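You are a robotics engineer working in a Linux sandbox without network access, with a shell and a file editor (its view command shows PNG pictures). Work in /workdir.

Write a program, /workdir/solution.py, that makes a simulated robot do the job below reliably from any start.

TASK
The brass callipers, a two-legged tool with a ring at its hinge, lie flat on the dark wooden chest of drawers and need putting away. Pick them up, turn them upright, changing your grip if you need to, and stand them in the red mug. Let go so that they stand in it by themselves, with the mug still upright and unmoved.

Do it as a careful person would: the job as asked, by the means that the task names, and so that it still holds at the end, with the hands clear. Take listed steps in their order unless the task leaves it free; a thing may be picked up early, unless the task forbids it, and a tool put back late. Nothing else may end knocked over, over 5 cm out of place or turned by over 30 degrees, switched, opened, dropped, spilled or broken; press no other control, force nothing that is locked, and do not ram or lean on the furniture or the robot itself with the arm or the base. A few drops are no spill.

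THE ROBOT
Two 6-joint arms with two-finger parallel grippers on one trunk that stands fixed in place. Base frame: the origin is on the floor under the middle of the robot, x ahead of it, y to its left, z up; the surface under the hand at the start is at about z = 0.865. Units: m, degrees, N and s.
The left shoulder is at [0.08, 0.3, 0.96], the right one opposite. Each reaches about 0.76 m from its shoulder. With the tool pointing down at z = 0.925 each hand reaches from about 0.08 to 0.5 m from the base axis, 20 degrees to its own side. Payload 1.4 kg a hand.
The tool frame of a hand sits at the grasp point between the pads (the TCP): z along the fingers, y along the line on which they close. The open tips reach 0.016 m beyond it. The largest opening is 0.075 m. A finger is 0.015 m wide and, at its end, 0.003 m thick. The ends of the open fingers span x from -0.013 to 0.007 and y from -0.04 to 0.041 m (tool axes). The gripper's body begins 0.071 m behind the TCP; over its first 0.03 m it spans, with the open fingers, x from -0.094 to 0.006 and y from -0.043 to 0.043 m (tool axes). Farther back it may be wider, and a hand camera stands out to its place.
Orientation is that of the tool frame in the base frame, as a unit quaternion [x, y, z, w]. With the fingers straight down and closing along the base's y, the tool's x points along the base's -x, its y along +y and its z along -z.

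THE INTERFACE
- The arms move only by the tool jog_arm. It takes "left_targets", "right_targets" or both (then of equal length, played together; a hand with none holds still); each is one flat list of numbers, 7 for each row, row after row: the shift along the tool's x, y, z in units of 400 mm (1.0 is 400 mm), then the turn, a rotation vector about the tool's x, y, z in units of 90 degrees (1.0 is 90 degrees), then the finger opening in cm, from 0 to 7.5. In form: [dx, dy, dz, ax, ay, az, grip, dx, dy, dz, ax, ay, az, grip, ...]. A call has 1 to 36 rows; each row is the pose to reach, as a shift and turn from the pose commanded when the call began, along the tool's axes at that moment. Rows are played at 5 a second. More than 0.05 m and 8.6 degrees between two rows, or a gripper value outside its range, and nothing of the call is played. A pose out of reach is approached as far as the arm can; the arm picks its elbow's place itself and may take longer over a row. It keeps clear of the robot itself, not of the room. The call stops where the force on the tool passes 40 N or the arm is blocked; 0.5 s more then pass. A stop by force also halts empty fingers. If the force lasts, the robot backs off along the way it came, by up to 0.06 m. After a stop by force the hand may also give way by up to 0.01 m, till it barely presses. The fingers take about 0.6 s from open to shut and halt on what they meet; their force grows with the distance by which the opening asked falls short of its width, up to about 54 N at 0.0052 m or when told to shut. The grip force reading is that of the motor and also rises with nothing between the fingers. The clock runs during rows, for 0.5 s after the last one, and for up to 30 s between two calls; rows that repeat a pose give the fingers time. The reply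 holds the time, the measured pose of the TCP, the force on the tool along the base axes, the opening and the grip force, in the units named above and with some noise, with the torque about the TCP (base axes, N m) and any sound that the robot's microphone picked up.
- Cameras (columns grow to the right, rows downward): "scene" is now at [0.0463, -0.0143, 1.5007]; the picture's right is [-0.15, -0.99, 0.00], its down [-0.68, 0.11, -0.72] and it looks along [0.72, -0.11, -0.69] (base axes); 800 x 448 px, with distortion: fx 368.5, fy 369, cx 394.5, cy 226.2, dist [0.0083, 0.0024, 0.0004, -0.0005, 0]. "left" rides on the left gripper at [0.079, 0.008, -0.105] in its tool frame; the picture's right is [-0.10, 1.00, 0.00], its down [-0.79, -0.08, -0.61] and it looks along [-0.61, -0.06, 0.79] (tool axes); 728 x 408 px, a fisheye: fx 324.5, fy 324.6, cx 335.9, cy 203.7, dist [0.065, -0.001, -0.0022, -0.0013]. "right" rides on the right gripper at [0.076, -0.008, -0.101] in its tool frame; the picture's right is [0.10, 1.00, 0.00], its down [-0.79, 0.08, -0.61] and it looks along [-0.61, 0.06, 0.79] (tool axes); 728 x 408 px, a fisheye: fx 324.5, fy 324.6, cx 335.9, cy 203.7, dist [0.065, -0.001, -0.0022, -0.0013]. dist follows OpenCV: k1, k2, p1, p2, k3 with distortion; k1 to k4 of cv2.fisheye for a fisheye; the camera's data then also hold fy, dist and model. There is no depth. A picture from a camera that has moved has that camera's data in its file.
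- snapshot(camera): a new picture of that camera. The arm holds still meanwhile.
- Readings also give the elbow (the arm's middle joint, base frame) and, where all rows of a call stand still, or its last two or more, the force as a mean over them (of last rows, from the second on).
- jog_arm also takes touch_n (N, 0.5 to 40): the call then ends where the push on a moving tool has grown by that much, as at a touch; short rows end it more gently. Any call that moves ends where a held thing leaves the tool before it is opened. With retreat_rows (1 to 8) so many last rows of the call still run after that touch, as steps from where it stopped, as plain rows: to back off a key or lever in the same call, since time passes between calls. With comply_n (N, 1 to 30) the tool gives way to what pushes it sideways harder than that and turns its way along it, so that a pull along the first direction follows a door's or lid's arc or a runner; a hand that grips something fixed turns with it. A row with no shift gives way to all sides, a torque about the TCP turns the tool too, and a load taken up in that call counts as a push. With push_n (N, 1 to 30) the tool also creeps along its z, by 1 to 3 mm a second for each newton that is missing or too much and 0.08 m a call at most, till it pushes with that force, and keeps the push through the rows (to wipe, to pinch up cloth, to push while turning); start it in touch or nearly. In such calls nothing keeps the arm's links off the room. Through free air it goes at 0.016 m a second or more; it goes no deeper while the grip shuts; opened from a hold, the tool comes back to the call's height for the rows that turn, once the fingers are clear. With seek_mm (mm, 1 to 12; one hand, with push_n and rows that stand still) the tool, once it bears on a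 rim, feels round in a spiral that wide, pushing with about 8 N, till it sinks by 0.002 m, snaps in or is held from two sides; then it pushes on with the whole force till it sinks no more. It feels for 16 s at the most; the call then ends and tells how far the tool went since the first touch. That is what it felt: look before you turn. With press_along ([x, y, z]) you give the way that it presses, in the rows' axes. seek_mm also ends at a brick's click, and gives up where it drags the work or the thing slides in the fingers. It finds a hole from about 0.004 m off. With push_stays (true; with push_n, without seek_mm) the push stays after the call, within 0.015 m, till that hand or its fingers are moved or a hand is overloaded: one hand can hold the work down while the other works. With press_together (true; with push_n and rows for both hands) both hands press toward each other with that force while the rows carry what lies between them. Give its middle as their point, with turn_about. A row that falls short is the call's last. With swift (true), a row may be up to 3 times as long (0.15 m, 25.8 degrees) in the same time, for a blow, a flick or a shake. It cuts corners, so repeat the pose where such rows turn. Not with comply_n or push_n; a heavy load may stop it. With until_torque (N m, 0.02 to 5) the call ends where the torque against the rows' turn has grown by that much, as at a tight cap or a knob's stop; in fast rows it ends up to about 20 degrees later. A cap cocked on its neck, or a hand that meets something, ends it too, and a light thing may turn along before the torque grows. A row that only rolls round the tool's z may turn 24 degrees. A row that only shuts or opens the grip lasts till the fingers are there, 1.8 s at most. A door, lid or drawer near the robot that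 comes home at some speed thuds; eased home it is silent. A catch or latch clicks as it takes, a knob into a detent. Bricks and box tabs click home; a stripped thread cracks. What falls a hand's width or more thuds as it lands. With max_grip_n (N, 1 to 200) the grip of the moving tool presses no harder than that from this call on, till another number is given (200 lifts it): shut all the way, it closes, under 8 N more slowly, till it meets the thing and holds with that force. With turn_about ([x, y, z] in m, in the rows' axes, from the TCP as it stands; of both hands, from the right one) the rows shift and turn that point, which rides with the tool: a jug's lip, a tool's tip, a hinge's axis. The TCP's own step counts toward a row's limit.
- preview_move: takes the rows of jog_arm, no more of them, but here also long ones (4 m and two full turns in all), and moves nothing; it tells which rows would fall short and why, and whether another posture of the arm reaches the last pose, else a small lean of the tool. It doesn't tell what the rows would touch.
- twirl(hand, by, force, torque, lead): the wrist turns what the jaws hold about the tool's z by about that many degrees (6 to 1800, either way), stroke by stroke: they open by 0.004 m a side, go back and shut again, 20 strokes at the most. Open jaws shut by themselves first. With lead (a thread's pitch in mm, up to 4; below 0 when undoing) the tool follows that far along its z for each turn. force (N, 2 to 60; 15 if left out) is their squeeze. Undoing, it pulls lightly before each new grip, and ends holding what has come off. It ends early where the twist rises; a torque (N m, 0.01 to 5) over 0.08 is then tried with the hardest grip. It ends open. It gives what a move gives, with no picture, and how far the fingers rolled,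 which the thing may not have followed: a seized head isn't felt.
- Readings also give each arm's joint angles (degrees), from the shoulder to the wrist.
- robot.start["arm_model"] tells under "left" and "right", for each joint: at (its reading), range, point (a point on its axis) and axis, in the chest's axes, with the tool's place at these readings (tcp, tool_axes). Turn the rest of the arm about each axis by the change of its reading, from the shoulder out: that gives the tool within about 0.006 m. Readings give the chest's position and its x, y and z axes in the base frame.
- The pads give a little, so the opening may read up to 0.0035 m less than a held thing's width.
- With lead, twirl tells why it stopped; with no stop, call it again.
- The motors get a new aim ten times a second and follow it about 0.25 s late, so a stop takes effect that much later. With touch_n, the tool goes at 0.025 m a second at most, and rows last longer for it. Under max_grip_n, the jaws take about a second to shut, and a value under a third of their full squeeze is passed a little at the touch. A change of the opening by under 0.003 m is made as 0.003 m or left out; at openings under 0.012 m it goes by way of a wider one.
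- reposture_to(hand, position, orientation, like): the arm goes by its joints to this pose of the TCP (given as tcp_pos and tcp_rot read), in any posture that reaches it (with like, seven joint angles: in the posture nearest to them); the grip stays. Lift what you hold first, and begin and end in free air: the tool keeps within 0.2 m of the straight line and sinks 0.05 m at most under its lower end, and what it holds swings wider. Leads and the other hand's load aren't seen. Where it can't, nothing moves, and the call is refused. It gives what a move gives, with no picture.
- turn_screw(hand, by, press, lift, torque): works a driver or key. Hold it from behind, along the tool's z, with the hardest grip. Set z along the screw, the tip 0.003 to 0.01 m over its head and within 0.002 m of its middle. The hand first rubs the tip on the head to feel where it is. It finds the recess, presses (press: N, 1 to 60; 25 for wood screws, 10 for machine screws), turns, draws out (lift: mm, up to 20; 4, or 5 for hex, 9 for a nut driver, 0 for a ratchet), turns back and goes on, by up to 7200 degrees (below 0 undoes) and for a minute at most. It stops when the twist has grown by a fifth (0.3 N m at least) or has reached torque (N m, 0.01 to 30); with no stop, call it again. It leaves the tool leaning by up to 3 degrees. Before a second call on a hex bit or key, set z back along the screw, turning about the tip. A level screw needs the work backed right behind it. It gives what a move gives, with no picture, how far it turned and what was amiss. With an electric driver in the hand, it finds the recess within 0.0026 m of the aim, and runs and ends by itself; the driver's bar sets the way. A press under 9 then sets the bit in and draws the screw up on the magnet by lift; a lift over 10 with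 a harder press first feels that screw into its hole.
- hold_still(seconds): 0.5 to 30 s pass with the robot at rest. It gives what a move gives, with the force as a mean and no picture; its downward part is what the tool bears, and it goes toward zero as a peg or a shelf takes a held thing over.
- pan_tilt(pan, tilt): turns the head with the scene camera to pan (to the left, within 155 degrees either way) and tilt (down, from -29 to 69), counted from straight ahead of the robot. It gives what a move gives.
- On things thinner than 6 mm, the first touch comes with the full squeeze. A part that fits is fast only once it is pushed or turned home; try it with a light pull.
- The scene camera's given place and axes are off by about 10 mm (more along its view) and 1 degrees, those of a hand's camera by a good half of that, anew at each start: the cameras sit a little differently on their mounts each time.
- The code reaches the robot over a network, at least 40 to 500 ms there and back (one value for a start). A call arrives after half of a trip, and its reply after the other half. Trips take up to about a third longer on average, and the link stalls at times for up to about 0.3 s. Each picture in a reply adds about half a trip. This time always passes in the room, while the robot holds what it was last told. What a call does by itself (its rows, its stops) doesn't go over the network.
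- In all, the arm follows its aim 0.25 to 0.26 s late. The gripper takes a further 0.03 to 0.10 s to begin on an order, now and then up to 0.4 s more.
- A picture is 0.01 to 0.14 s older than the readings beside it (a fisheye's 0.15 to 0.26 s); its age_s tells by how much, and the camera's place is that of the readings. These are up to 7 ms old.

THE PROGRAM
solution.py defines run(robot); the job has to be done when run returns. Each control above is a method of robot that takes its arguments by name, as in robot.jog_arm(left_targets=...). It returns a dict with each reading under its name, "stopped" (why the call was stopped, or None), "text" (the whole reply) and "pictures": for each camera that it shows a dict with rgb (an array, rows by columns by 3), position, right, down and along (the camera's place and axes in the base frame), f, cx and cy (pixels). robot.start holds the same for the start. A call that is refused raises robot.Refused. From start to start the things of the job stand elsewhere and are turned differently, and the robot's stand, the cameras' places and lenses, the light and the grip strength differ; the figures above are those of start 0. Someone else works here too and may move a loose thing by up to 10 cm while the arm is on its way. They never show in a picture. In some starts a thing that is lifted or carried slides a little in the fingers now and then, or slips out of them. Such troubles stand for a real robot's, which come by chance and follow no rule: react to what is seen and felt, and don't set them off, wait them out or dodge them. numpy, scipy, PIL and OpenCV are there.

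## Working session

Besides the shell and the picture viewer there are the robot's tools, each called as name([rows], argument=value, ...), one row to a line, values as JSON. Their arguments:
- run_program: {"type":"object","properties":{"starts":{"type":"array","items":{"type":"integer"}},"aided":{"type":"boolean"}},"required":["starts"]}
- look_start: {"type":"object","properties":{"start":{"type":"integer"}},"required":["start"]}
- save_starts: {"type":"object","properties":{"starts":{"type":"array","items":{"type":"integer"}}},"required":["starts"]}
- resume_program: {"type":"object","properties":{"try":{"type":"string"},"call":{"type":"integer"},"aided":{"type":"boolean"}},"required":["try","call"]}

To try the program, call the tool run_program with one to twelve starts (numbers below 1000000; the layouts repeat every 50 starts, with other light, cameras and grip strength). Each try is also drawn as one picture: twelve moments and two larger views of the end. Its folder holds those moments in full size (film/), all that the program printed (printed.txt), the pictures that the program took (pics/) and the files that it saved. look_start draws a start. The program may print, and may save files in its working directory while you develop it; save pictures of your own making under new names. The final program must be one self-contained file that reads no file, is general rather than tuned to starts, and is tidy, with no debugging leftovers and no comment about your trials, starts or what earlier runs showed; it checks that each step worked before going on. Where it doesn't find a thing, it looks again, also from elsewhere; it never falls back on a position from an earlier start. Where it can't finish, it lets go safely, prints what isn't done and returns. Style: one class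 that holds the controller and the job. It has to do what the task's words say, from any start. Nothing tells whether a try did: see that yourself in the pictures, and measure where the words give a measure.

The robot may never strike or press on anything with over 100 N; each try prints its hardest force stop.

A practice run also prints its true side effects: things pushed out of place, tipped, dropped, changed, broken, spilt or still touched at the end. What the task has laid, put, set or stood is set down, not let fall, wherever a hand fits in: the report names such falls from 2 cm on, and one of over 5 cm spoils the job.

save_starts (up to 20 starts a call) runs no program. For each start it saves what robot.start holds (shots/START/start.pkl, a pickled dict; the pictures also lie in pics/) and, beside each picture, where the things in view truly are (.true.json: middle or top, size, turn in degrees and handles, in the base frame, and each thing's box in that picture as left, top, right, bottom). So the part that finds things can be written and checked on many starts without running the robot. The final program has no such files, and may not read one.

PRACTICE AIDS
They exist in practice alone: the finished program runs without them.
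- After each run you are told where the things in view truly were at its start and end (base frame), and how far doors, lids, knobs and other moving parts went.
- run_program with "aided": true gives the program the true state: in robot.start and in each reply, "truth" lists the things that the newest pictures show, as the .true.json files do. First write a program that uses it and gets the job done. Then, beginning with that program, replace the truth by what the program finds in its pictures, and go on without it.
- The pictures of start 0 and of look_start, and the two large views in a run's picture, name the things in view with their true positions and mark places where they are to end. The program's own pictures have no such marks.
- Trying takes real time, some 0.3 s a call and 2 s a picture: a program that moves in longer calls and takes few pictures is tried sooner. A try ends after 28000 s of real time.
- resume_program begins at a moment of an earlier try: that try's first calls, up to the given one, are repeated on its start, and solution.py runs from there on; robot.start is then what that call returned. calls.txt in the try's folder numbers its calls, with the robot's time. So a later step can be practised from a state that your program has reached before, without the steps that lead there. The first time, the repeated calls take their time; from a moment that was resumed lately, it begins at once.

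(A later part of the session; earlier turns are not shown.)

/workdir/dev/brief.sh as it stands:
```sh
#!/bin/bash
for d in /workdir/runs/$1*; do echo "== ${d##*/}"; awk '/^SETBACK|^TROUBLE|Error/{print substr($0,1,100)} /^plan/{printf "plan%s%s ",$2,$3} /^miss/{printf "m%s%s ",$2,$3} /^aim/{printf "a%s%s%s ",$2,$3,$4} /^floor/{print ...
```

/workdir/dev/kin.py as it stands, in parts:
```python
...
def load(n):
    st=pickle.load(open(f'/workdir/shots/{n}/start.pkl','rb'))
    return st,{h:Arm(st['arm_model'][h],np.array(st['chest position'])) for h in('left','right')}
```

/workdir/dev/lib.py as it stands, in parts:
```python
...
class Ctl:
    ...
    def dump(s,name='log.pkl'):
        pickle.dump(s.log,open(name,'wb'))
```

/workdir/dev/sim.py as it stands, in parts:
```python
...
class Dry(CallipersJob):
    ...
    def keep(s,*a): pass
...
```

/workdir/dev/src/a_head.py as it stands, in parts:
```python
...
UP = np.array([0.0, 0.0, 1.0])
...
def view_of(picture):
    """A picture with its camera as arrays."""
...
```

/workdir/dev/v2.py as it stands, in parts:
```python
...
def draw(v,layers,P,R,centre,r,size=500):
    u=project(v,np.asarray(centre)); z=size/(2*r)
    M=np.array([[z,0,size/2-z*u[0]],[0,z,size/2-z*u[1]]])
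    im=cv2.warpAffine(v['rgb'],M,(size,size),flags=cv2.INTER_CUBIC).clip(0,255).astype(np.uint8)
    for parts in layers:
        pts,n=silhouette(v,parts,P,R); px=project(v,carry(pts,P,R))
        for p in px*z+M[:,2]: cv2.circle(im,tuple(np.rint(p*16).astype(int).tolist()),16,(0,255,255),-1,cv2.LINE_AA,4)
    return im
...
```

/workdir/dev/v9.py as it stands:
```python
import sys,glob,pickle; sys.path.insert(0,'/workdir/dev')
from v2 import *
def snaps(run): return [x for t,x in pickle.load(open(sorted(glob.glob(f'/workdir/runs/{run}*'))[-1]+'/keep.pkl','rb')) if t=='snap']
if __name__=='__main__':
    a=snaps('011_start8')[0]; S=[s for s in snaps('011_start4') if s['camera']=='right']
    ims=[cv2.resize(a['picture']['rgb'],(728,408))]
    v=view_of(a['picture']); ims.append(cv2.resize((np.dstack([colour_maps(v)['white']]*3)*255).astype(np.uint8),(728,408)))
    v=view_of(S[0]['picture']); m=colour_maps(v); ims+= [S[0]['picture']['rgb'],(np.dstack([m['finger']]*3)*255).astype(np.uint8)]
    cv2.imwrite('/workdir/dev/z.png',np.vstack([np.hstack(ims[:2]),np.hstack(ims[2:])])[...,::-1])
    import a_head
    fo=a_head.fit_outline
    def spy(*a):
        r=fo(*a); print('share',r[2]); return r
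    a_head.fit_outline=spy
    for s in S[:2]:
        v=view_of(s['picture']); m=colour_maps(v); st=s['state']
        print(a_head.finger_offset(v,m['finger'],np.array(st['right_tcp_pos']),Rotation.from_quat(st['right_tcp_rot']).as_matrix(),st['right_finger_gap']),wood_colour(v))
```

run_program(starts=[122,103,109,110,1,5,16,113,20,24], aided=true)

```text
start 122: the program ran to its end; ended at 236 s after 185 calls; force stops 0; side effects: none; picture: runs/021_start122/film.png
truly, at the start (base frame, m): brass map callipers middle [0.623, -0.07, 0.872], turned -90.0 degrees; mug middle [0.461, 0.178, 0.912], turned -103.0 degrees; magnifying glass middle [0.54, -0.27, 0.874], turned -90.0 degrees; wax tin middle [0.53, -0.47, 0.876], turned -90.0 degrees; plan chest paper drawer middle [0.578, -0.24, 0.754], slid to 0.0 (shut 0.0, open 0.344); book middle [0.652, 0.353, 0.9], turned -90.0 degrees; book middle [0.656, 0.382, 0.901], turned -90.0 degrees; book middle [0.662, 0.443, 0.911], turned -90.0 degrees; book middle [0.68, 0.413, 0.918], turned -90.0 degrees; plan chest prints drawer middle [0.578, -0.24, 0.632], slid to 0.0 (shut 0.0, open 0.344); book middle [0.657, 0.497, 0.893], turned -90.0 degrees; duster middle [0.53, -0.6, 0.88]; polishing pad middle [0.68, -0.47, 0.88]; book middle [0.685, 0.469, 0.914], turned -90.0 degrees; book middle [0.66, 0.523, 0.891], turned -90.0 degrees; book middle [0.675, 0.541, 0.911], turned -90.0 degrees
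truly, at the end (base frame, m): brass map callipers middle [0.488, 0.215, 0.964], turned -49.0 degrees; red mug top [0.465, 0.195, 0.872], turned -103.0 degrees; mug middle [0.461, 0.178, 0.912], turned -103.0 degrees; magnifying glass middle [0.54, -0.27, 0.874], turned -90.0 degrees; wax tin middle [0.53, -0.47, 0.876], turned -90.0 degrees; duster middle [0.53, -0.6, 0.88]; plan chest paper drawer middle [0.578, -0.24, 0.754], slid to 0.0 (shut 0.0, open 0.344); book middle [0.652, 0.353, 0.9], turned -90.0 degrees; book middle [0.656, 0.382, 0.901], turned -90.0 degrees; book middle [0.662, 0.443, 0.911], turned -90.0 degrees; book middle [0.68, 0.413, 0.918], turned -90.0 degrees; book middle [0.657, 0.497, 0.893], turned -90.0 degrees
truly, parts that move: plan chest paper drawer slides from 0 (shut) to 344 (open) mm: 0 at the start, 0 to 0 on the way, 0 at the end; plan chest prints drawer slides from 0 (shut) to 344 (open) mm: 0 at the start, 0 to 0 on the way, 0 at the end; plan chest railways drawer slides from 0 (shut) to 344 (open) mm: 0 at the start, 0 to 0 on the way, 0 at the end; wax drawer slides from 0 (shut) to 104 (open) mm: -0 at the start, -0 to -0 on the way, -0 at the end; thread drawer slides from 0 (shut) to 104 (open) mm: 0 at the start, 0 to 0 on the way, 0 at the end; cord drawer slides from 0 (shut) to 104 (open) mm: -0 at the start, -0 to -0 on the way, -0 at the end; corners drawer slides from 0 (shut) to 104 (open) mm: -0 at the start, -0 to -0 on the way, -0 at the end; screws drawer slides from 0 (shut) to 104 (open) mm: 0 at the start, 0 to 0 on the way, 0 at the end
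Setback: stopped in row 5 (right hand): the held thing left the tool; the commanded pose is now the measured one
Setback: stopped in row 1 (right hand): the held thing left the tool; the commanded pose is now the measured one
The callipers stand in the mug.

start 103: the program ran to its end; ended at 146 s after 116 calls; force stops 0; side effects: none; picture: runs/021_start103/film.png
truly, at the start (base frame, m): brass map callipers middle [0.623, -0.12, 0.872], turned -90.0 degrees; red mug top [0.564, 0.09, 0.872], turned -103.0 degrees; magnifying glass middle [0.54, -0.32, 0.874], turned -90.0 degrees; plan chest paper drawer middle [0.578, -0.29, 0.754], slid to 0.0 (shut 0.0, open 0.344); book middle [0.652, 0.303, 0.9], turned -90.0 degrees; wax tin middle [0.53, -0.52, 0.876], turned -90.0 degrees; book middle [0.656, 0.332, 0.901], turned -90.0 degrees; mug middle [0.56, 0.073, 0.912], turned -103.0 degrees; book middle [0.662, 0.393, 0.911], turned -90.0 degrees; book middle [0.68, 0.363, 0.918], turned -90.0 degrees; book middle [0.657, 0.447, 0.893], turned -90.0 degrees; plan chest prints drawer middle [0.578, -0.29, 0.632], slid to 0.0 (shut 0.0, open 0.344); book middle [0.685, 0.419, 0.914], turned -90.0 degrees; book middle [0.66, 0.473, 0.891], turned -90.0 degrees; book middle [0.663, 0.507, 0.901], turned -90.0 degrees; book middle [0.675, 0.491, 0.911], turned -90.0 degrees
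truly, at the end (base frame, m): brass map callipers middle [0.587, 0.104, 0.956], turned -59.0 degrees; red mug top [0.564, 0.09, 0.872], turned -103.0 degrees; magnifying glass middle [0.54, -0.32, 0.874], turned -90.0 degrees; wax tin middle [0.53, -0.52, 0.876], turned -90.0 degrees; plan chest paper drawer middle [0.578, -0.29, 0.754], slid to 0.0 (shut 0.0, open 0.344); book middle [0.652, 0.303, 0.9], turned -90.0 degrees; book middle [0.656, 0.332, 0.901], turned -90.0 degrees; duster middle [0.53, -0.65, 0.88]; book middle [0.662, 0.393, 0.911], turned -90.0 degrees; mug middle [0.56, 0.073, 0.912], turned -103.0 degrees; book middle [0.657, 0.447, 0.893], turned -90.0 degrees; book middle [0.68, 0.363, 0.918], turned -90.0 degrees; book middle [0.66, 0.473, 0.891], turned -90.0 degrees; book middle [0.685, 0.419, 0.914], turned -90.0 degrees; book middle [0.663, 0.507, 0.901], turned -90.0 degrees
truly, parts that move: plan chest paper drawer slides from 0 (shut) to 344 (open) mm: 0 at the start, 0 to 0 on the way, 0 at the end; plan chest prints drawer slides from 0 (shut) to 344 (open) mm: 0 at the start, 0 to 0 on the way, 0 at the end; plan chest railways drawer slides from 0 (shut) to 344 (open) mm: 0 at the start, 0 to 0 on the way, 0 at the end; thread drawer slides from 0 (shut) to 104 (open) mm: 0 at the start, 0 to 0 on the way, 0 at the end; wax drawer slides from 0 (shut) to 104 (open) mm: -0 at the start, -0 to -0 on the way, -0 at the end; corners drawer slides from 0 (shut) to 104 (open) mm: -0 at the start, -0 to -0 on the way, -0 at the end; chalk drawer slides from 0 (shut) to 104 (open) mm: -0 at the start, -0 to -0 on the way, -0 at the end; screws drawer slides from 0 (shut) to 104 (open) mm: 0 at the start, 0 to 0 on the way, 0 at the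 end
The callipers stand in the mug.

start 109: the program ran to its end; ended at 195 s after 134 calls; force stops 0; side effects: none; picture: runs/021_start109/film.png
truly, at the start (base frame, m): brass map callipers middle [0.623, -0.07, 0.872], turned -90.0 degrees; red mug top [0.493, 0.176, 0.872], turned 36.0 degrees; magnifying glass middle [0.54, -0.27, 0.874], turned -90.0 degrees; mug middle [0.507, 0.187, 0.912], turned 36.0 degrees; wax tin middle [0.53, -0.47, 0.876], turned -90.0 degrees; plan chest paper drawer middle [0.578, -0.24, 0.754], slid to 0.0 (shut 0.0, open 0.344); book middle [0.652, 0.353, 0.9], turned -90.0 degrees; book middle [0.656, 0.382, 0.901], turned -90.0 degrees; book middle [0.662, 0.443, 0.911], turned -90.0 degrees; book middle [0.68, 0.413, 0.918], turned -90.0 degrees; plan chest prints drawer middle [0.578, -0.24, 0.632], slid to 0.0 (shut 0.0, open 0.344); book middle [0.657, 0.497, 0.893], turned -90.0 degrees; duster middle [0.53, -0.6, 0.88]; polishing pad middle [0.68, -0.47, 0.88]; book middle [0.685, 0.469, 0.914], turned -90.0 degrees; book middle [0.66, 0.523, 0.891], turned -90.0 degrees
truly, at the end (base frame, m): brass map callipers middle [0.502, 0.201, 0.956], turned -20.0 degrees; red mug top [0.493, 0.176, 0.872], turned 36.0 degrees; magnifying glass middle [0.54, -0.27, 0.874], turned -90.0 degrees; mug middle [0.507, 0.186, 0.912], turned 36.0 degrees; wax tin middle [0.53, -0.47, 0.876], turned -90.0 degrees; duster middle [0.53, -0.6, 0.88]; book middle [0.652, 0.353, 0.9], turned -90.0 degrees; book middle [0.656, 0.382, 0.901], turned -90.0 degrees; plan chest paper drawer middle [0.578, -0.24, 0.754], slid to 0.0 (shut 0.0, open 0.344); book middle [0.662, 0.443, 0.911], turned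 -90.0 degrees; book middle [0.68, 0.413, 0.918], turned -90.0 degrees; book middle [0.657, 0.497, 0.893], turned -90.0 degrees
truly, parts that move: plan chest paper drawer slides from 0 (shut) to 344 (open) mm: 0 at the start, 0 to 0 on the way, 0 at the end; plan chest prints drawer slides from 0 (shut) to 344 (open) mm: 0 at the start, 0 to 0 on the way, 0 at the end; plan chest railways drawer slides from 0 (shut) to 344 (open) mm: 0 at the start, 0 to 0 on the way, 0 at the end; wax drawer slides from 0 (shut) to 104 (open) mm: -0 at the start, -0 to -0 on the way, -0 at the end; thread drawer slides from 0 (shut) to 104 (open) mm: 0 at the start, 0 to 0 on the way, 0 at the end; corners drawer slides from 0 (shut) to 104 (open) mm: -0 at the start, -0 to -0 on the way, -0 at the end; chalk drawer slides from 0 (shut) to 104 (open) mm: -0 at the start, -0 to -0 on the way, -0 at the end; screws drawer slides from 0 (shut) to 104 (open) mm: 0 at the start, 0 to 0 on the way, 0 at the end
The callipers stand in the mug.

start 110: the program ran to its end; ended at 186 s after 117 calls; force stops 0; side effects: none; picture: runs/021_start110/film.png
truly, at the start (base frame, m): brass map callipers middle [0.573, -0.02, 0.872], turned -90.0 degrees; red mug top [0.492, 0.163, 0.872], turned -4.0 degrees; magnifying glass middle [0.49, -0.22, 0.874], turned -90.0 degrees; wax tin middle [0.48, -0.42, 0.876], turned -90.0 degrees; plan chest paper drawer middle [0.528, -0.19, 0.754], slid to 0.0 (shut 0.0, open 0.344); mug middle [0.51, 0.162, 0.912], turned -4.0 degrees; duster middle [0.48, -0.55, 0.88]; polishing pad middle [0.63, -0.42, 0.88]; plan chest prints drawer middle [0.528, -0.19, 0.632], slid to 0.0 (shut 0.0, open 0.344); book middle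 [0.602, 0.403, 0.9], turned -90.0 degrees; book middle [0.606, 0.432, 0.901], turned -90.0 degrees; book middle [0.612, 0.493, 0.911], turned -90.0 degrees; book middle [0.63, 0.463, 0.918], turned -90.0 degrees; wax drawer middle [0.726, -0.3, 1.071], slid to -0.0 (shut 0.0, open 0.104); book middle [0.607, 0.547, 0.893], turned -90.0 degrees; book middle [0.635, 0.519, 0.914], turned -90.0 degrees
truly, at the end (base frame, m): brass map callipers middle [0.499, 0.188, 0.956], turned -16.0 degrees; red mug top [0.492, 0.163, 0.872], turned -4.0 degrees; wax tin middle [0.48, -0.42, 0.876], turned -90.0 degrees; magnifying glass middle [0.49, -0.22, 0.874], turned -90.0 degrees; duster middle [0.48, -0.55, 0.88]; mug middle [0.51, 0.162, 0.912], turned -4.0 degrees; book middle [0.602, 0.403, 0.9], turned -90.0 degrees; book middle [0.606, 0.432, 0.901], turned -90.0 degrees; book middle [0.612, 0.493, 0.911], turned -90.0 degrees; book middle [0.63, 0.463, 0.918], turned -90.0 degrees; polishing pad middle [0.63, -0.42, 0.88]; plan chest paper drawer middle [0.528, -0.19, 0.754], slid to 0.0 (shut 0.0, open 0.344); book middle [0.607, 0.547, 0.893], turned -90.0 degrees; book middle [0.635, 0.519, 0.914], turned -90.0 degrees; book middle [0.61, 0.573, 0.891], turned -90.0 degrees; book middle [0.625, 0.591, 0.911], turned -90.0 degrees
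truly, parts that move: plan chest paper drawer slides from 0 (shut) to 344 (open) mm: 0 at the start, 0 to 0 on the way, 0 at the end; plan chest prints drawer slides from 0 (shut) to 344 (open) mm: 0 at the start, 0 to 0 on the way, 0 at the end; wax drawer slides from 0 (shut) to 104 (open) mm: -0 at the start, -0 to -0 on the way, -0 at the end; cord drawer slides from 0 (shut) to 104 (open) mm: -0 at the start, -0 to -0 on the way, -0 at the end; thread drawer slides from 0 (shut) to 104 (open) mm: 0 at the start, 0 to 0 on the way, 0 at the end; corners drawer slides from 0 (shut) to 104 (open) mm: -0 at the start, -0 to -0 on the way, -0 at the end; chalk drawer slides from 0 (shut) to 104 (open) mm: -0 at the start, -0 to -0 on the way, -0 at the end; plan chest railways drawer slides from 0 (shut) to 344 (open) mm: 0 at the start, 0 to 0 on the way, 0 at the end
The callipers stand in the mug.

start 1: the program ran to its end; ended at 176 s after 137 calls; force stops 0; side effects: none; picture: runs/021_start1/film.png
truly, at the start (base frame, m): brass map callipers middle [0.573, -0.12, 0.872], turned -90.0 degrees; red mug top [0.442, 0.122, 0.872], turned -179.0 degrees; magnifying glass middle [0.49, -0.32, 0.874], turned -90.0 degrees; mug middle [0.424, 0.122, 0.912], turned -179.0 degrees; plan chest paper drawer middle [0.528, -0.29, 0.754], slid to 0.0 (shut 0.0, open 0.344); book middle [0.602, 0.303, 0.9], turned -90.0 degrees; book middle [0.606, 0.332, 0.901], turned -90.0 degrees; wax tin middle [0.48, -0.52, 0.876], turned -90.0 degrees; book middle [0.612, 0.393, 0.911], turned -90.0 degrees; book middle [0.63, 0.363, 0.918], turned -90.0 degrees; book middle [0.607, 0.447, 0.893], turned -90.0 degrees; book middle [0.635, 0.419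, 0.914], turned -90.0 degrees; book middle [0.61, 0.473, 0.891], turned -90.0 degrees; plan chest prints drawer middle [0.528, -0.29, 0.632], slid to 0.0 (shut 0.0, open 0.344); book middle [0.625, 0.491, 0.911], turned -90.0 degrees; book middle [0.613, 0.507, 0.901], turned -90.0 degrees
truly, at the end (base frame, m): brass map callipers middle [0.447, 0.148, 0.956], turned -12.0 degrees; red mug top [0.442, 0.122, 0.872], turned -179.0 degrees; wax tin middle [0.48, -0.52, 0.876], turned -90.0 degrees; magnifying glass middle [0.49, -0.32, 0.874], turned -90.0 degrees; duster middle [0.48, -0.65, 0.88]; book middle [0.607, 0.447, 0.893], turned -90.0 degrees; book middle [0.612, 0.393, 0.911], turned -90.0 degrees; book middle [0.61, 0.473, 0.891], turned -90.0 degrees; mug middle [0.424, 0.121, 0.912], turned -179.0 degrees; book middle [0.608, 0.534, 0.904], turned -90.0 degrees; book middle [0.613, 0.507, 0.901], turned -90.0 degrees; book middle [0.606, 0.332, 0.901], turned -90.0 degrees; book middle [0.625, 0.491, 0.911], turned -90.0 degrees; book middle [0.611, 0.561, 0.912], turned -90.0 degrees; plan chest paper drawer middle [0.528, -0.29, 0.754], slid to 0.0 (shut 0.0, open 0.344); book middle [0.602, 0.303, 0.9], turned -90.0 degrees
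truly, parts that move: plan chest paper drawer slides from 0 (shut) to 344 (open) mm: 0 at the start, 0 to 0 on the way, 0 at the end; plan chest prints drawer slides from 0 (shut) to 344 (open) mm: 0 at the start, 0 to 0 on the way, 0 at the end; thread drawer slides from 0 (shut) to 104 (open) mm: 0 at the start, 0 to 0 on the way, 0 at the end; wax drawer slides from 0 (shut) to 104 (open) mm: -0 at the start, -0 to -0 on the way, -0 at the end; corners drawer slides from 0 (shut) to 104 (open) mm: -0 at the start, -0 to -0 on the way, -0 at the end; chalk drawer slides from 0 (shut) to 104 (open) mm: -0 at the start, -0 to -0 on the way, -0 at the end; screws drawer slides from 0 (shut) to 104 (open) mm: 0 at the start, 0 to 0 on the way, 0 at the end; bands drawer slides from 0 (shut) to 104 (open) mm: -0 at the start, -0 to -0 on the way, -0 at the end
Setback: the mug or the callipers are not to be seen
The callipers stand in the mug.

start 5: the program ran to its end; ended at 221 s after 151 calls; force stops 0; side effects: none; picture: runs/021_start5/film.png
truly, at the start (base frame, m): brass map callipers middle [0.573, -0.07, 0.872], turned -90.0 degrees; red mug top [0.518, 0.141, 0.872], turned -156.0 degrees; magnifying glass middle [0.49, -0.27, 0.874], turned -90.0 degrees; wax tin middle [0.48, -0.47, 0.876], turned -90.0 degrees; plan chest paper drawer middle [0.528, -0.24, 0.754], slid to 0.0 (shut 0.0, open 0.344); mug middle [0.502, 0.134, 0.912], turned -156.0 degrees; book middle [0.602, 0.353, 0.9], turned -90.0 degrees; book middle [0.606, 0.382, 0.901], turned -90.0 degrees; book middle [0.612, 0.443, 0.911], turned -90.0 degrees; book middle [0.63, 0.413, 0.918], turned -90.0 degrees; polishing pad middle [0.63, -0.47, 0.88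]; book middle [0.607, 0.497, 0.893], turned -90.0 degrees; plan chest prints drawer middle [0.528, -0.24, 0.632], slid to 0.0 (shut 0.0, open 0.344); book middle [0.635, 0.469, 0.914], turned -90.0 degrees; book middle [0.61, 0.523, 0.891], turned -90.0 degrees; duster middle [0.48, -0.6, 0.88]
truly, at the end (base frame, m): brass map callipers middle [0.522, 0.167, 0.956], turned -9.0 degrees; red mug top [0.518, 0.141, 0.872], turned -156.0 degrees; magnifying glass middle [0.49, -0.27, 0.874], turned -90.0 degrees; wax tin middle [0.48, -0.47, 0.876], turned -90.0 degrees; mug middle [0.502, 0.134, 0.912], turned -156.0 degrees; duster middle [0.48, -0.6, 0.88]; book middle [0.602, 0.353, 0.9], turned -90.0 degrees; book middle [0.606, 0.382, 0.901], turned -90.0 degrees; book middle [0.612, 0.443, 0.911], turned -90.0 degrees; plan chest paper drawer middle [0.528, -0.24, 0.754], slid to 0.0 (shut 0.0, open 0.344); book middle [0.63, 0.413, 0.918], turned -90.0 degrees; book middle [0.607, 0.497, 0.893], turned -90.0 degrees; book middle [0.61, 0.523, 0.891], turned -90.0 degrees; book middle [0.635, 0.469, 0.914], turned -90.0 degrees; polishing pad middle [0.63, -0.47, 0.88]; book middle [0.613, 0.557, 0.901], turned -90.0 degrees
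truly, parts that move: plan chest paper drawer slides from 0 (shut) to 344 (open) mm: 0 at the start, 0 to 0 on the way, 0 at the end; plan chest prints drawer slides from 0 (shut) to 344 (open) mm: 0 at the start, 0 to 0 on the way, 0 at the end; wax drawer slides from 0 (shut) to 104 (open) mm: -0 at the start, -0 to -0 on the way, -0 at the end; thread drawer slides from 0 (shut) to 104 (open) mm: 0 at the start, 0 to 0 on the way, 0 at the end; corners drawer slides from 0 (shut) to 104 (open) mm: -0 at the start, -0 to -0 on the way, -0 at the end; chalk drawer slides from 0 (shut) to 104 (open) mm: -0 at the start, -0 to -0 on the way, -0 at the end; plan chest railways drawer slides from 0 (shut) to 344 (open) mm: 0 at the start, 0 to 0 on the way, 0 at the end; screws drawer slides from 0 (shut) to 104 (open) mm: 0 at the start, 0 to 0 on the way, 0 at the end
Setback: the callipers are not where they were seen
Setback: the hinge is out of reach
Setback: the hinge is out of reach
Setback: the hinge is out of reach
The callipers stand in the mug.

start 16: the program ran to its end; ended at 171 s after 111 calls; force stops 0; side effects: none; picture: runs/021_start16/film.png
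truly, at the start (base frame, m): brass map callipers middle [0.573, -0.07, 0.872], turned -90.0 degrees; red mug top [0.462, 0.031, 0.872], turned 108.0 degrees; magnifying glass middle [0.49, -0.27, 0.874], turned -90.0 degrees; wax tin middle [0.48, -0.47, 0.876], turned -90.0 degrees; plan chest paper drawer middle [0.528, -0.24, 0.754], slid to 0.0 (shut 0.0, open 0.344); book middle [0.602, 0.353, 0.9], turned -90.0 degrees; book middle [0.606, 0.382, 0.901], turned -90.0 degrees; book middle [0.612, 0.443, 0.911], turned -90.0 degrees; book middle [0.63, 0.413, 0.918], turned -90.0 degrees; mug middle [0.456, 0.048, 0.912], turned 108.0 degrees; polishing pad middle [0.63, -0.47, 0.88]; book middle [0.607, 0.497, 0.893], turned -90.0 degrees; plan chest prints drawer middle [0.528, -0.24, 0.632], slid to 0.0 (shut 0.0, open 0.344); book middle [0.635, 0.469, 0.914], turned -90.0 degrees; book middle [0.61, 0.523, 0.891], turned -90.0 degrees; duster middle [0.48, -0.6, 0.88]
truly, at the end (base frame, m): brass map callipers middle [0.478, 0.052, 0.956], turned -37.0 degrees; red mug top [0.462, 0.031, 0.872], turned 109.0 degrees; magnifying glass middle [0.49, -0.27, 0.874], turned -90.0 degrees; wax tin middle [0.48, -0.47, 0.876], turned -90.0 degrees; duster middle [0.48, -0.6, 0.88]; book middle [0.602, 0.353, 0.9], turned -90.0 degrees; book middle [0.606, 0.382, 0.901], turned -90.0 degrees; plan chest paper drawer middle [0.528, -0.24, 0.754], slid to 0.0 (shut 0.0, open 0.344); book middle [0.612, 0.443, 0.911], turned -90.0 degrees; mug middle [0.456, 0.048, 0.912], turned 109.0 degrees; book middle [0.63, 0.413, 0.918], turned -90.0 degrees; book middle [0.607, 0.497, 0.893], turned -90.0 degrees; book middle [0.61, 0.523, 0.891], turned -90.0 degrees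; book middle [0.635, 0.469, 0.914], turned -90.0 degrees; polishing pad middle [0.63, -0.47, 0.88]; book middle [0.613, 0.557, 0.901], turned -90.0 degrees
truly, parts that move: plan chest paper drawer slides from 0 (shut) to 344 (open) mm: 0 at the start, 0 to 0 on the way, 0 at the end; plan chest prints drawer slides from 0 (shut) to 344 (open) mm: 0 at the start, 0 to 0 on the way, 0 at the end; wax drawer slides from 0 (shut) to 104 (open) mm: -0 at the start, -0 to -0 on the way, -0 at the end; thread drawer slides from 0 (shut) to 104 (open) mm: 0 at the start, 0 to 0 on the way, 0 at the end; corners drawer slides from 0 (shut) to 104 (open) mm: -0 at the start, -0 to -0 on the way, -0 at the end; screws drawer slides from 0 (shut) to 104 (open) mm: 0 at the start, 0 to 0 on the way, 0 at the end; chalk drawer slides from 0 (shut) to 104 (open) mm: -0 at the start, -0 to -0 on the way, -0 at the end; plan chest railways drawer slides from 0 (shut) to 344 (open) mm: 0 at the start, 0 to 0 on the way, 0 at the end
The callipers stand in the mug.

start 113: the program ran to its end; ended at 195 s after 137 calls; force stops 1, the hardest at 40 N; side effects: none; picture: runs/021_start113/film.png
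truly, at the start (base frame, m): brass map callipers middle [0.573, -0.12, 0.872], turned -90.0 degrees; red mug top [0.48, 0.121, 0.872], turned -143.0 degrees; magnifying glass middle [0.49, -0.32, 0.874], turned -90.0 degrees; plan chest paper drawer middle [0.528, -0.29, 0.754], slid to 0.0 (shut 0.0, open 0.344); mug middle [0.466, 0.11, 0.912], turned -143.0 degrees; book middle [0.602, 0.303, 0.9], turned -90.0 degrees; book middle [0.606, 0.332, 0.901], turned -90.0 degrees; wax tin middle [0.48, -0.52, 0.876], turned -90.0 degrees; book middle [0.612, 0.393, 0.911], turned -90.0 degrees; book middle [0.63, 0.363, 0.918], turned -90.0 degrees; book middle [0.607, 0.447, 0.893], turned -90.0 degrees; book middle [0.635, 0.419, 0.914], turned -90.0 degrees; book middle [0.61, 0.473, 0.891], turned -90.0 degrees; plan chest prints drawer middle [0.528, -0.29, 0.632], slid to 0.0 (shut 0.0, open 0.344); book middle [0.625, 0.491, 0.911], turned -90.0 degrees; book middle [0.613, 0.507, 0.901], turned -90.0 degrees
truly, at the end (base frame, m): brass map callipers middle [0.483, 0.147, 0.956], turned -5.0 degrees; red mug top [0.48, 0.121, 0.872], turned -143.0 degrees; magnifying glass middle [0.49, -0.32, 0.874], turned -90.0 degrees; wax tin middle [0.48, -0.52, 0.876], turned -90.0 degrees; mug middle [0.466, 0.11, 0.912], turned -143.0 degrees; book middle [0.602, 0.303, 0.9], turned -90.0 degrees; book middle [0.606, 0.332, 0.901], turned -90.0 degrees; book middle [0.612, 0.393, 0.911], turned -90.0 degrees; plan chest paper drawer middle [0.528, -0.29, 0.754], slid to 0.0 (shut 0.0, open 0.344); book middle [0.607, 0.447, 0.893], turned -90.0 degrees; book middle [0.63, 0.363, 0.918], turned -90.0 degrees; duster middle [0.48, -0.65, 0.88]; book middle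 [0.61, 0.473, 0.891], turned -90.0 degrees; book middle [0.635, 0.419, 0.914], turned -90.0 degrees; book middle [0.613, 0.507, 0.901], turned -90.0 degrees; book middle [0.625, 0.491, 0.911], turned -90.0 degrees
truly, parts that move: plan chest paper drawer slides from 0 (shut) to 344 (open) mm: 0 at the start, 0 to 0 on the way, 0 at the end; plan chest prints drawer slides from 0 (shut) to 344 (open) mm: 0 at the start, 0 to 0 on the way, 0 at the end; thread drawer slides from 0 (shut) to 104 (open) mm: 0 at the start, 0 to 0 on the way, 0 at the end; wax drawer slides from 0 (shut) to 104 (open) mm: -0 at the start, -0 to -0 on the way, -0 at the end; corners drawer slides from 0 (shut) to 104 (open) mm: -0 at the start, -0 to -0 on the way, -0 at the end; screws drawer slides from 0 (shut) to 104 (open) mm: 0 at the start, 0 to 0 on the way, 0 at the end; chalk drawer slides from 0 (shut) to 104 (open) mm: -0 at the start, -0 to -0 on the way, -0 at the end
Setback: stopped in row 3 (right hand): the force on the tool passed its limit at 40 N (the readings are from after the stop); the commanded pose is now the measured one
Setback: the callipers are not where they were seen
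The callipers stand in the mug.

start 20: the program ran to its end; ended at 203 s after 130 calls; force stops 0; side effects: none; picture: runs/021_start20/film.png
truly, at the start (base frame, m): brass map callipers middle [0.573, -0.07, 0.872], turned -90.0 degrees; red mug top [0.485, 0.146, 0.872], turned 82.0 degrees; magnifying glass middle [0.49, -0.27, 0.874], turned -90.0 degrees; mug middle [0.488, 0.164, 0.912], turned 82.0 degrees; wax tin middle [0.48, -0.47, 0.876], turned -90.0 degrees; plan chest paper drawer middle [0.528, -0.24, 0.754], slid to 0.0 (shut 0.0, open 0.344); book middle [0.602, 0.353, 0.9], turned -90.0 degrees; book middle [0.606, 0.382, 0.901], turned -90.0 degrees; book middle [0.612, 0.443, 0.911], turned -90.0 degrees; book middle [0.63, 0.413, 0.918], turned -90.0 degrees; book middle [0.607, 0.497, 0.893], turned -90.0 degrees; polishing pad middle [0.63, -0.47, 0.88]; plan chest prints drawer middle [0.528, -0.24, 0.632], slid to 0.0 (shut 0.0, open 0.344); book middle [0.635, 0.469, 0.914], turned -90.0 degrees; book middle [0.61, 0.523, 0.891], turned -90.0 degrees; duster middle [0.48, -0.6, 0.88]
truly, at the end (base frame, m): brass map callipers middle [0.502, 0.166, 0.956], turned -39.0 degrees; red mug top [0.485, 0.146, 0.872], turned 82.0 degrees; magnifying glass middle [0.49, -0.27, 0.874], turned -90.0 degrees; wax tin middle [0.48, -0.47, 0.876], turned -90.0 degrees; mug middle [0.488, 0.164, 0.912], turned 82.0 degrees; duster middle [0.48, -0.6, 0.88]; book middle [0.602, 0.353, 0.9], turned -90.0 degrees; book middle [0.606, 0.382, 0.901], turned -90.0 degrees; book middle [0.612, 0.443, 0.911], turned -90.0 degrees; plan chest paper drawer middle [0.528, -0.24, 0.754], slid to 0.0 (shut 0.0, open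 0.344); book middle [0.63, 0.413, 0.918], turned -90.0 degrees; book middle [0.607, 0.497, 0.893], turned -90.0 degrees; book middle [0.61, 0.523, 0.891], turned -90.0 degrees; book middle [0.635, 0.469, 0.914], turned -90.0 degrees; polishing pad middle [0.63, -0.47, 0.88]; book middle [0.613, 0.557, 0.901], turned -90.0 degrees
truly, parts that move: plan chest paper drawer slides from 0 (shut) to 344 (open) mm: 0 at the start, 0 to 0 on the way, 0 at the end; plan chest prints drawer slides from 0 (shut) to 344 (open) mm: 0 at the start, 0 to 0 on the way, 0 at the end; wax drawer slides from 0 (shut) to 104 (open) mm: -0 at the start, -0 to -0 on the way, -0 at the end; thread drawer slides from 0 (shut) to 104 (open) mm: 0 at the start, 0 to 0 on the way, 0 at the end; corners drawer slides from 0 (shut) to 104 (open) mm: -0 at the start, -0 to -0 on the way, -0 at the end; plan chest railways drawer slides from 0 (shut) to 344 (open) mm: 0 at the start, 0 to 0 on the way, 0 at the end; chalk drawer slides from 0 (shut) to 104 (open) mm: -0 at the start, -0 to -0 on the way, -0 at the end; screws drawer slides from 0 (shut) to 104 (open) mm: 0 at the start, 0 to 0 on the way, 0 at the end
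The callipers stand in the mug.

start 24: the program ran to its end; ended at 172 s after 122 calls; force stops 0; side effects: none; picture: runs/021_start24/film.png
truly, at the start (base frame, m): brass map callipers middle [0.573, -0.07, 0.872], turned -90.0 degrees; red mug top [0.49, 0.055, 0.872], turned 6.0 degrees; magnifying glass middle [0.49, -0.27, 0.874], turned -90.0 degrees; wax tin middle [0.48, -0.47, 0.876], turned -90.0 degrees; plan chest paper drawer middle [0.528, -0.24, 0.754], slid to 0.0 (shut 0.0, open 0.344); book middle [0.602, 0.353, 0.9], turned -90.0 degrees; book middle [0.606, 0.382, 0.901], turned -90.0 degrees; book middle [0.612, 0.443, 0.911], turned -90.0 degrees; book middle [0.63, 0.413, 0.918], turned -90.0 degrees; mug middle [0.508, 0.057, 0.912], turned 6.0 degrees; polishing pad middle [0.63, -0.47, 0.88]; book middle [0.607, 0.497, 0.893], turned -90.0 degrees; plan chest prints drawer middle [0.528, -0.24, 0.632], slid to 0.0 (shut 0.0, open 0.344); book middle [0.635, 0.469, 0.914], turned -90.0 degrees; book middle [0.61, 0.523, 0.891], turned -90.0 degrees; duster middle [0.48, -0.6, 0.88]
truly, at the end (base frame, m): brass map callipers middle [0.499, 0.08, 0.956], turned -20.0 degrees; red mug top [0.49, 0.055, 0.872], turned 6.0 degrees; magnifying glass middle [0.49, -0.27, 0.874], turned -90.0 degrees; wax tin middle [0.48, -0.47, 0.876], turned -90.0 degrees; duster middle [0.48, -0.6, 0.88]; book middle [0.602, 0.353, 0.9], turned -90.0 degrees; book middle [0.606, 0.382, 0.901], turned -90.0 degrees; book middle [0.612, 0.443, 0.911], turned -90.0 degrees; plan chest paper drawer middle [0.528, -0.24, 0.754], slid to 0.0 (shut 0.0, open 0.344); book middle [0.63, 0.413, 0.918], turned -90.0 degrees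; book middle [0.607, 0.497, 0.893], turned -90.0 degrees; mug middle [0.508, 0.057, 0.912], turned 6.0 degrees; book middle [0.61, 0.523, 0.891], turned -90.0 degrees; book middle [0.635, 0.469, 0.914], turned -90.0 degrees; polishing pad middle [0.63, -0.47, 0.88]; book middle [0.613, 0.557, 0.901], turned -90.0 degrees
truly, parts that move: plan chest paper drawer slides from 0 (shut) to 344 (open) mm: 0 at the start, 0 to 0 on the way, 0 at the end; plan chest prints drawer slides from 0 (shut) to 344 (open) mm: 0 at the start, 0 to 0 on the way, 0 at the end; wax drawer slides from 0 (shut) to 104 (open) mm: -0 at the start, -0 to -0 on the way, -0 at the end; thread drawer slides from 0 (shut) to 104 (open) mm: 0 at the start, 0 to 0 on the way, 0 at the end; corners drawer slides from 0 (shut) to 104 (open) mm: -0 at the start, -0 to -0 on the way, -0 at the end; chalk drawer slides from 0 (shut) to 104 (open) mm: -0 at the start, -0 to -0 on the way, -0 at the end; plan chest railways drawer slides from 0 (shut) to 344 (open) mm: 0 at the start, 0 to 0 on the way, 0 at the end; screws drawer slides from 0 (shut) to 104 (open) mm: 0 at the start, 0 to 0 on the way, 0 at the end
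Setback: the callipers are not where they were seen
The callipers stand in the mug.
```

```bash
cd /workdir; cat > dev/v13.py <<'E'
import sys; sys.path.insert(0,'/workdir/dev')
from v9 import *
rows=[]; data=[]
for d in sorted(glob.glob('/workdir/runs/021*')):
    K=pickle.load(open(d+'/keep.pkl','rb')); ims=[]
    for t,x in K:
        if t=='snap': s=x
        if t=='inmouth':
            off,p,R,mug,wood,pose=x; v=view_of(s['picture']); v['pos'],v['rot']=p,R
            r=0.065*v['focal'][0]/np.linalg.norm(mug+0.095*UP-p)
            im=draw(v,[],None,None,mug+0.1*UP,r,230); cv2.putText(im,'%s %+.0f'%(d.split('start')[1],off*1000),(2,14),0,0.5,(255,255,0),1); ims.append(im)
            data.append((d[-12:],off,s['picture'],p,R,mug,wood,pose))
    ims=ims[-3:]
    while len(ims)<3: ims.append(np.zeros((230,230,3),np.uint8))
    s=[x for t,x in K if t=='snap'][-1]; v=view_of(s['picture']); ims.append(draw(v,[],None,None,mug+0.11*UP,55,230))
    rows.append(np.hstack(ims))
pickle.dump(data,open('/tmp/inmouth.pkl','wb'))
cv2.imwrite('/workdir/dev/z.png',np.hstack([np.vstack(rows[:5]),np.vstack(rows[5:])])[...,::-1])
E
python3 dev/v13.py; dev/brief.sh 021
```

```text
== 021_start1
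plan0.718(right, plan1.668(right, st0.258 m[-2.4,4.7, a[2.6,-8.5,51.1]mm a[3.0,3.0,20.6]mm fl0.002 st0.454 st0.446 st0.420 st0.495 st0.461 SETBACK the mug or the callipers are not to be seen
st0.445 st0.445 st0.508 
== 021_start103
st0.306 plan2.202(right, plan3.023(right, st0.290 m[0.9,3.5, a[4.1,-7.6,59.1]mm a[3.0,-1.8,34.2]mm fl0.002 st0.702 st0.515 
== 021_start109
plan3.096(right, plan3.934(right, m[0.7,4.9, a[-11.7,-0.1,66.5]mm a[-6.4,1.9,52.6]mm a[-4.4,-0.5,34.1]mm fl0.001 st0.622 st0.569 
== 021_start110
plan1.818(right, plan2.397(right, m[3.5,2.4, a[-6.1,9.8,68.9]mm a[-0.7,0.6,37.3]mm fl-0.001 st0.595 st0.630 
== 021_start113
plan1.176(right, plan1.638(right, SETBACK stopped in row 3 (right hand): the force on the tool passed its limit at 40 N (the readings 
plan1.638(right, SETBACK the callipers are not where they were seen
m[-1.9,0.7, a[6.9,-10.6,60.2]mm a[2.9,2.9,22.9]mm fl0.001 st0.613 st0.656 
== 021_start122
st0.490 plan3.533(right, plan4.890(right, st0.489 m[5.5,0.1, m[4.7,3.9, m[2.4,3.5, SETBACK stopped in row 5 (right hand): the held thing left the tool; the commanded pose is now the m
st0.489 m[5.2,1.0, m[3.6,3.2, SETBACK stopped in row 1 (right hand): the held thing left the tool; the commanded pose is now the m
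st0.481 m[3.9,0.5, a[6.5,0.6,33.7]mm a[1.3,-0.9,20.9]mm fl0.003 st0.625 st0.648 
== 021_start16
plan1.782(right, plan2.093(right, m[1.1,-1.5, a[-3.0,3.4,46.2]mm fl0.005 st0.623 st0.511 
== 021_start20
st0.317 plan1.039(right, plan2.127(right, st0.344 m[4.9,1.2, m[0.2,1.3, a[-5.5,-2.1,65.3]mm a[0.5,1.0,36.6]mm fl0.002 st0.779 st0.623 
== 021_start24
plan1.215(right, plan2.483(right, SETBACK the callipers are not where they were seen
m[0.2,2.4, a[0.2,13.2,59.0]mm a[1.7,4.5,30.8]mm fl0.003 st0.833 st0.599 
== 021_start5
st0.303 plan1.236(right, st0.310 SETBACK the callipers are not where they were seen
st0.282 SETBACK the hinge is out of reach
st0.297 SETBACK the hinge is out of reach
st0.308 SETBACK the hinge is out of reach
st0.304 plan0.706(right, st0.272 m[-1.1,1.9, a[7.4,-2.3,54.7]mm a[1.0,4.8,18.2]mm fl0.004 st0.530 st0.638 
```

View /workdir/dev/z.png

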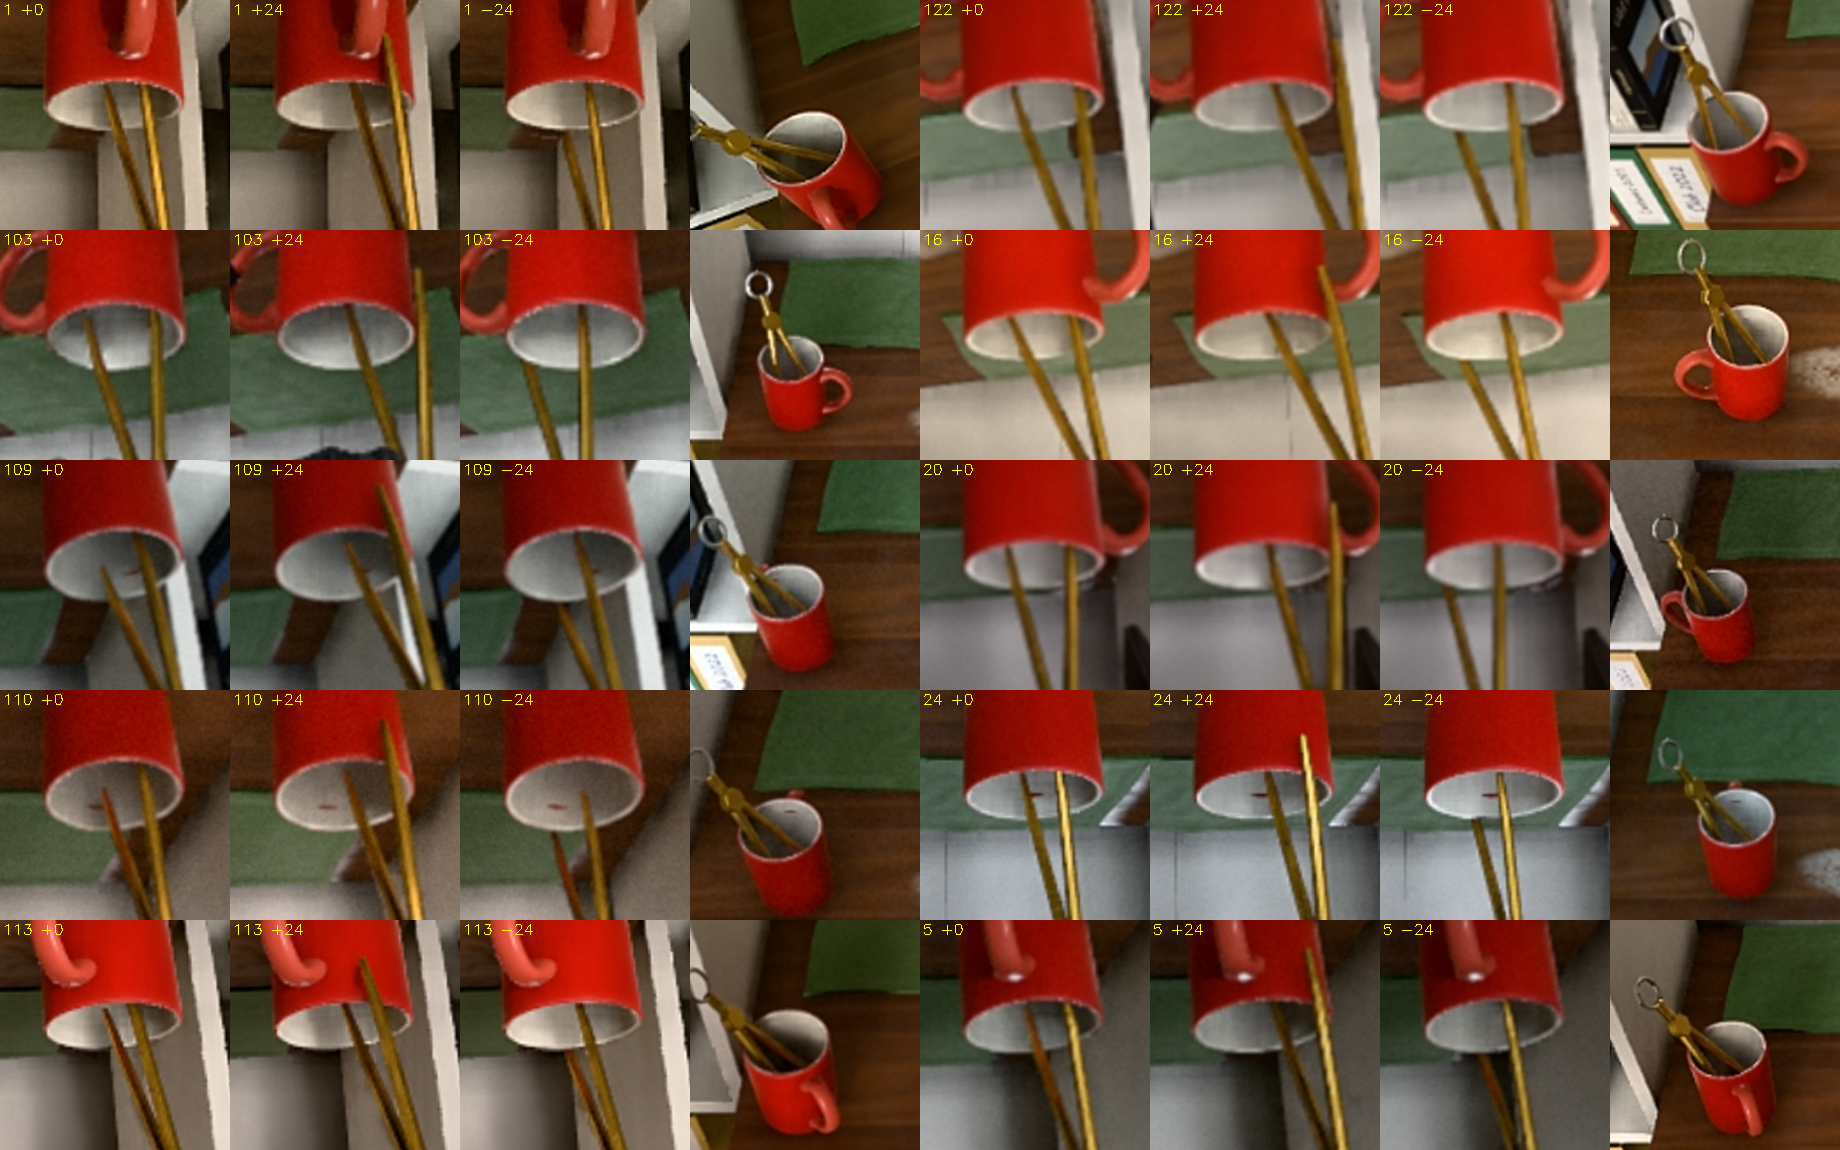

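```bash
cd /workdir; tail -32 runs/021_start122/log.txt | cut -c1-150; echo; grep -n -B22 -A6 "SETBACK stopped" runs/021_start113/log.txt | cut -c1-170
```

```text
#163 t207 r at 488 194 1140.1 lag -0 -0 -8 r1.0 g20.6 
#164 t208 r at 474 211 1152.3 lag 2 -3 -3 r0.7 g20.6 
#165 t209 r at 473 212 1154.3 lag 2 -4 -1 r0.4 g20.6 
#166 t210 r at 472 214 1142.8 lag 1 -3 -0 r0.8 g20.6 
#167 t212 r at 472 214 1131.5 lag 1 -2 0 r0.8 g20.6 
#168 t213 r at 472 214 1119.7 lag 1 -2 1 r0.8 g20.6 
#169 t214 r at 473 213 1106.9 lag 1 -2 -0 r1.0 g20.6 
#170 t215 r at 473 212 1097.2 lag 1 -3 -0 r0.8 g20.6 
#171 snap right [0.487, 0.212, 1.03] y-55 t13 [0.465, 0.195]
gripped [1.9, 1.3, 1.3]mm [-0.9108, -0.9024, 1.2485] 0.456
#172 t217 r at 472 214 1074.7 lag 0 -3 3 r0.6 g20.6 
#173 t218 r at 472 213 1046.9 lag -0 -3 1 r0.6 g20.6 
#174 t219 r at 472 215 1042.0 lag 0 -2 1 r0.6 g20.6 
#175 t220 r at 472 213 1038.6 lag 0 -3 1 r0.6 g20.6 
#176 t222 r at 472 213 1035.8 lag 0 -3 2 r0.6 g20.6 
#177 t223 r at 473 214 1031.6 lag 1 -2 2 r0.4 g20.6 
#178 t224 r at 473 214 1031.7 lag 1 -2 6 r0.2 g20.6 
#179 t225 r at 473 214 1032.0 lag 1 -2 3 r0.4 g20.6 
floor 0.003
#180 t226 r at 473 214 1031.9 lag 1 -2 2 r0.3 g49.6 
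#181 t229 r at 411 170 1036.6 lag 4 0 -8 r1.0 g49.6 
#182 snap left [0.488, 0.215, 0.964] y-49 t15 [0.465, 0.195]
mug 0.980 [0.4752, 0.1938, 0.87] [-1.8, -1.4, -0.0] (0.697, 0.842)
standing 0.625 [30.0, 34.0, -24.0, 20.0]
#183 t231 l at 247 354 989.2 lag -3 -5 -1 r0.5 g75.0 
#184 t235 r at 253 -358 988.7 lag 4 2 -1 r0.3 g49.6 
#185 snap scene [0.488, 0.215, 0.964] y-49 t15 [0.465, 0.195]
edge 0.409 shelf [0.539, 0.26]
mug 0.820 [0.4669, 0.2115, 0.865] [-29.0, 17.7, 0.0]mm (0.576, 0.727)
standing 0.648 [135.0, 8.0, -8.0, 20.0]
lying 0.460 [0.6102, 0.2955, 0.87] 30.079 0.822
cpu 19.649

13-#8 snap scene [0.573, -0.12, 0.872] y-90 t88 [0.48, 0.121]
14-mug 0.920 [0.4867, 0.1427, 0.8651] [82.1, 19.1, 0.0]mm (0.608, 0.987)
15-#9 snap right [0.573, -0.12, 0.872] y-90 t88 [0.48, 0.121]
16-mount [0.2, 0.7, -7.3]mm
17-inspect 0.700 [0.6073, -0.1237, 0.8659] [0.4, 1.2, -1.9] 0.917
18-agree [-12.3, -23.2, -0.0]mm -1.920
19-#10 t26 r at 255 -360 989.5 lag 5 -1 -0 r0.5 g34.4 
20-#11 snap scene [0.573, -0.12, 0.872] y-90 t88 [0.48, 0.121]
21-lying 0.560 [0.6209, -0.0998, 0.87] 0.084 0.974
22-#12 t30 r at 508 -101 954.7 lag 0 -2 4 r0.3 g34.4 
23-#13 snap scene [0.573, -0.12, 0.872] y-90 t88 [0.48, 0.121]
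24-mug 0.930 [0.4868, 0.1426, 0.8651] [90.3, 18.7, 0.0]mm (0.609, 0.994)
25-#14 snap right [0.573, -0.12, 0.872] y-90 t88 [0.48, 0.121]
26-inspect 0.700 [0.6074, -0.1236, 0.8653] [0.5, 1.3, -1.9] 0.929
27-agree [-12.0, -23.3, -0.0]mm -1.924
28-plan 1.638 (right, [-90.0, 20.0, 0.0]mm, 0, 10) [[0.6094, -0.1232], [0.6094, -0.1232], [0.5194, -0.1682]] [97.0, 97.0]mm edge 0.350
29-#15 t40 r at 517 -101 902.8 lag 0 -0 5 r0.7 g34.4 
30-#16 t41 r at 517 -101 897.3 lag -0 -1 4 r0.6 g34.4 
31-#17 snap right [0.573, -0.12, 0.872] y-90 t88 [0.48, 0.121]
32-follow 0.850 [0.61, -0.128, 0.8671] [0.6, -3.6, -0.6]mm [-0.1007, -0.4335, -0.8565] 0.832
33-#18 t42 r at 519 -102 897.5 lag 1 1 4 r0.7 g34.4 
34-#19 t43 r at 519 -101 884.0 lag 1 2 13 r0.6 g34.4 ['stops so far: 1, the hardest at 40 N', 'stopped in row 3 (right hand): the force on the tool passed its limit at 40
35:SETBACK stopped in row 3 (right hand): the force on the tool passed its limit at 40 N (the readings are from after the stop); the commanded pose is now the measured on
36-#20 t45 r at 519 -101 928.8 lag 0 0 -6 r0.8 g34.4 ['stops so far: 1, the hardest at 40 N']
37-#21 t48 r at 252 -361 991.2 lag 3 -1 1 r1.0 g34.4 ['stops so far: 1, the hardest at 40 N']
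38-#22 snap scene [0.573, -0.12, 0.872] y-90 t88 [0.48, 0.121]
39-edge 0.350 shelf [0.48, 0.192]
40-mug 0.930 [0.4746, 0.1192, 0.8651] [91.4, 32.9, 0.0]mm (0.612, 0.971)
41-standing 0.204 [345.0, 30.0, 90.0, -5.0]
```

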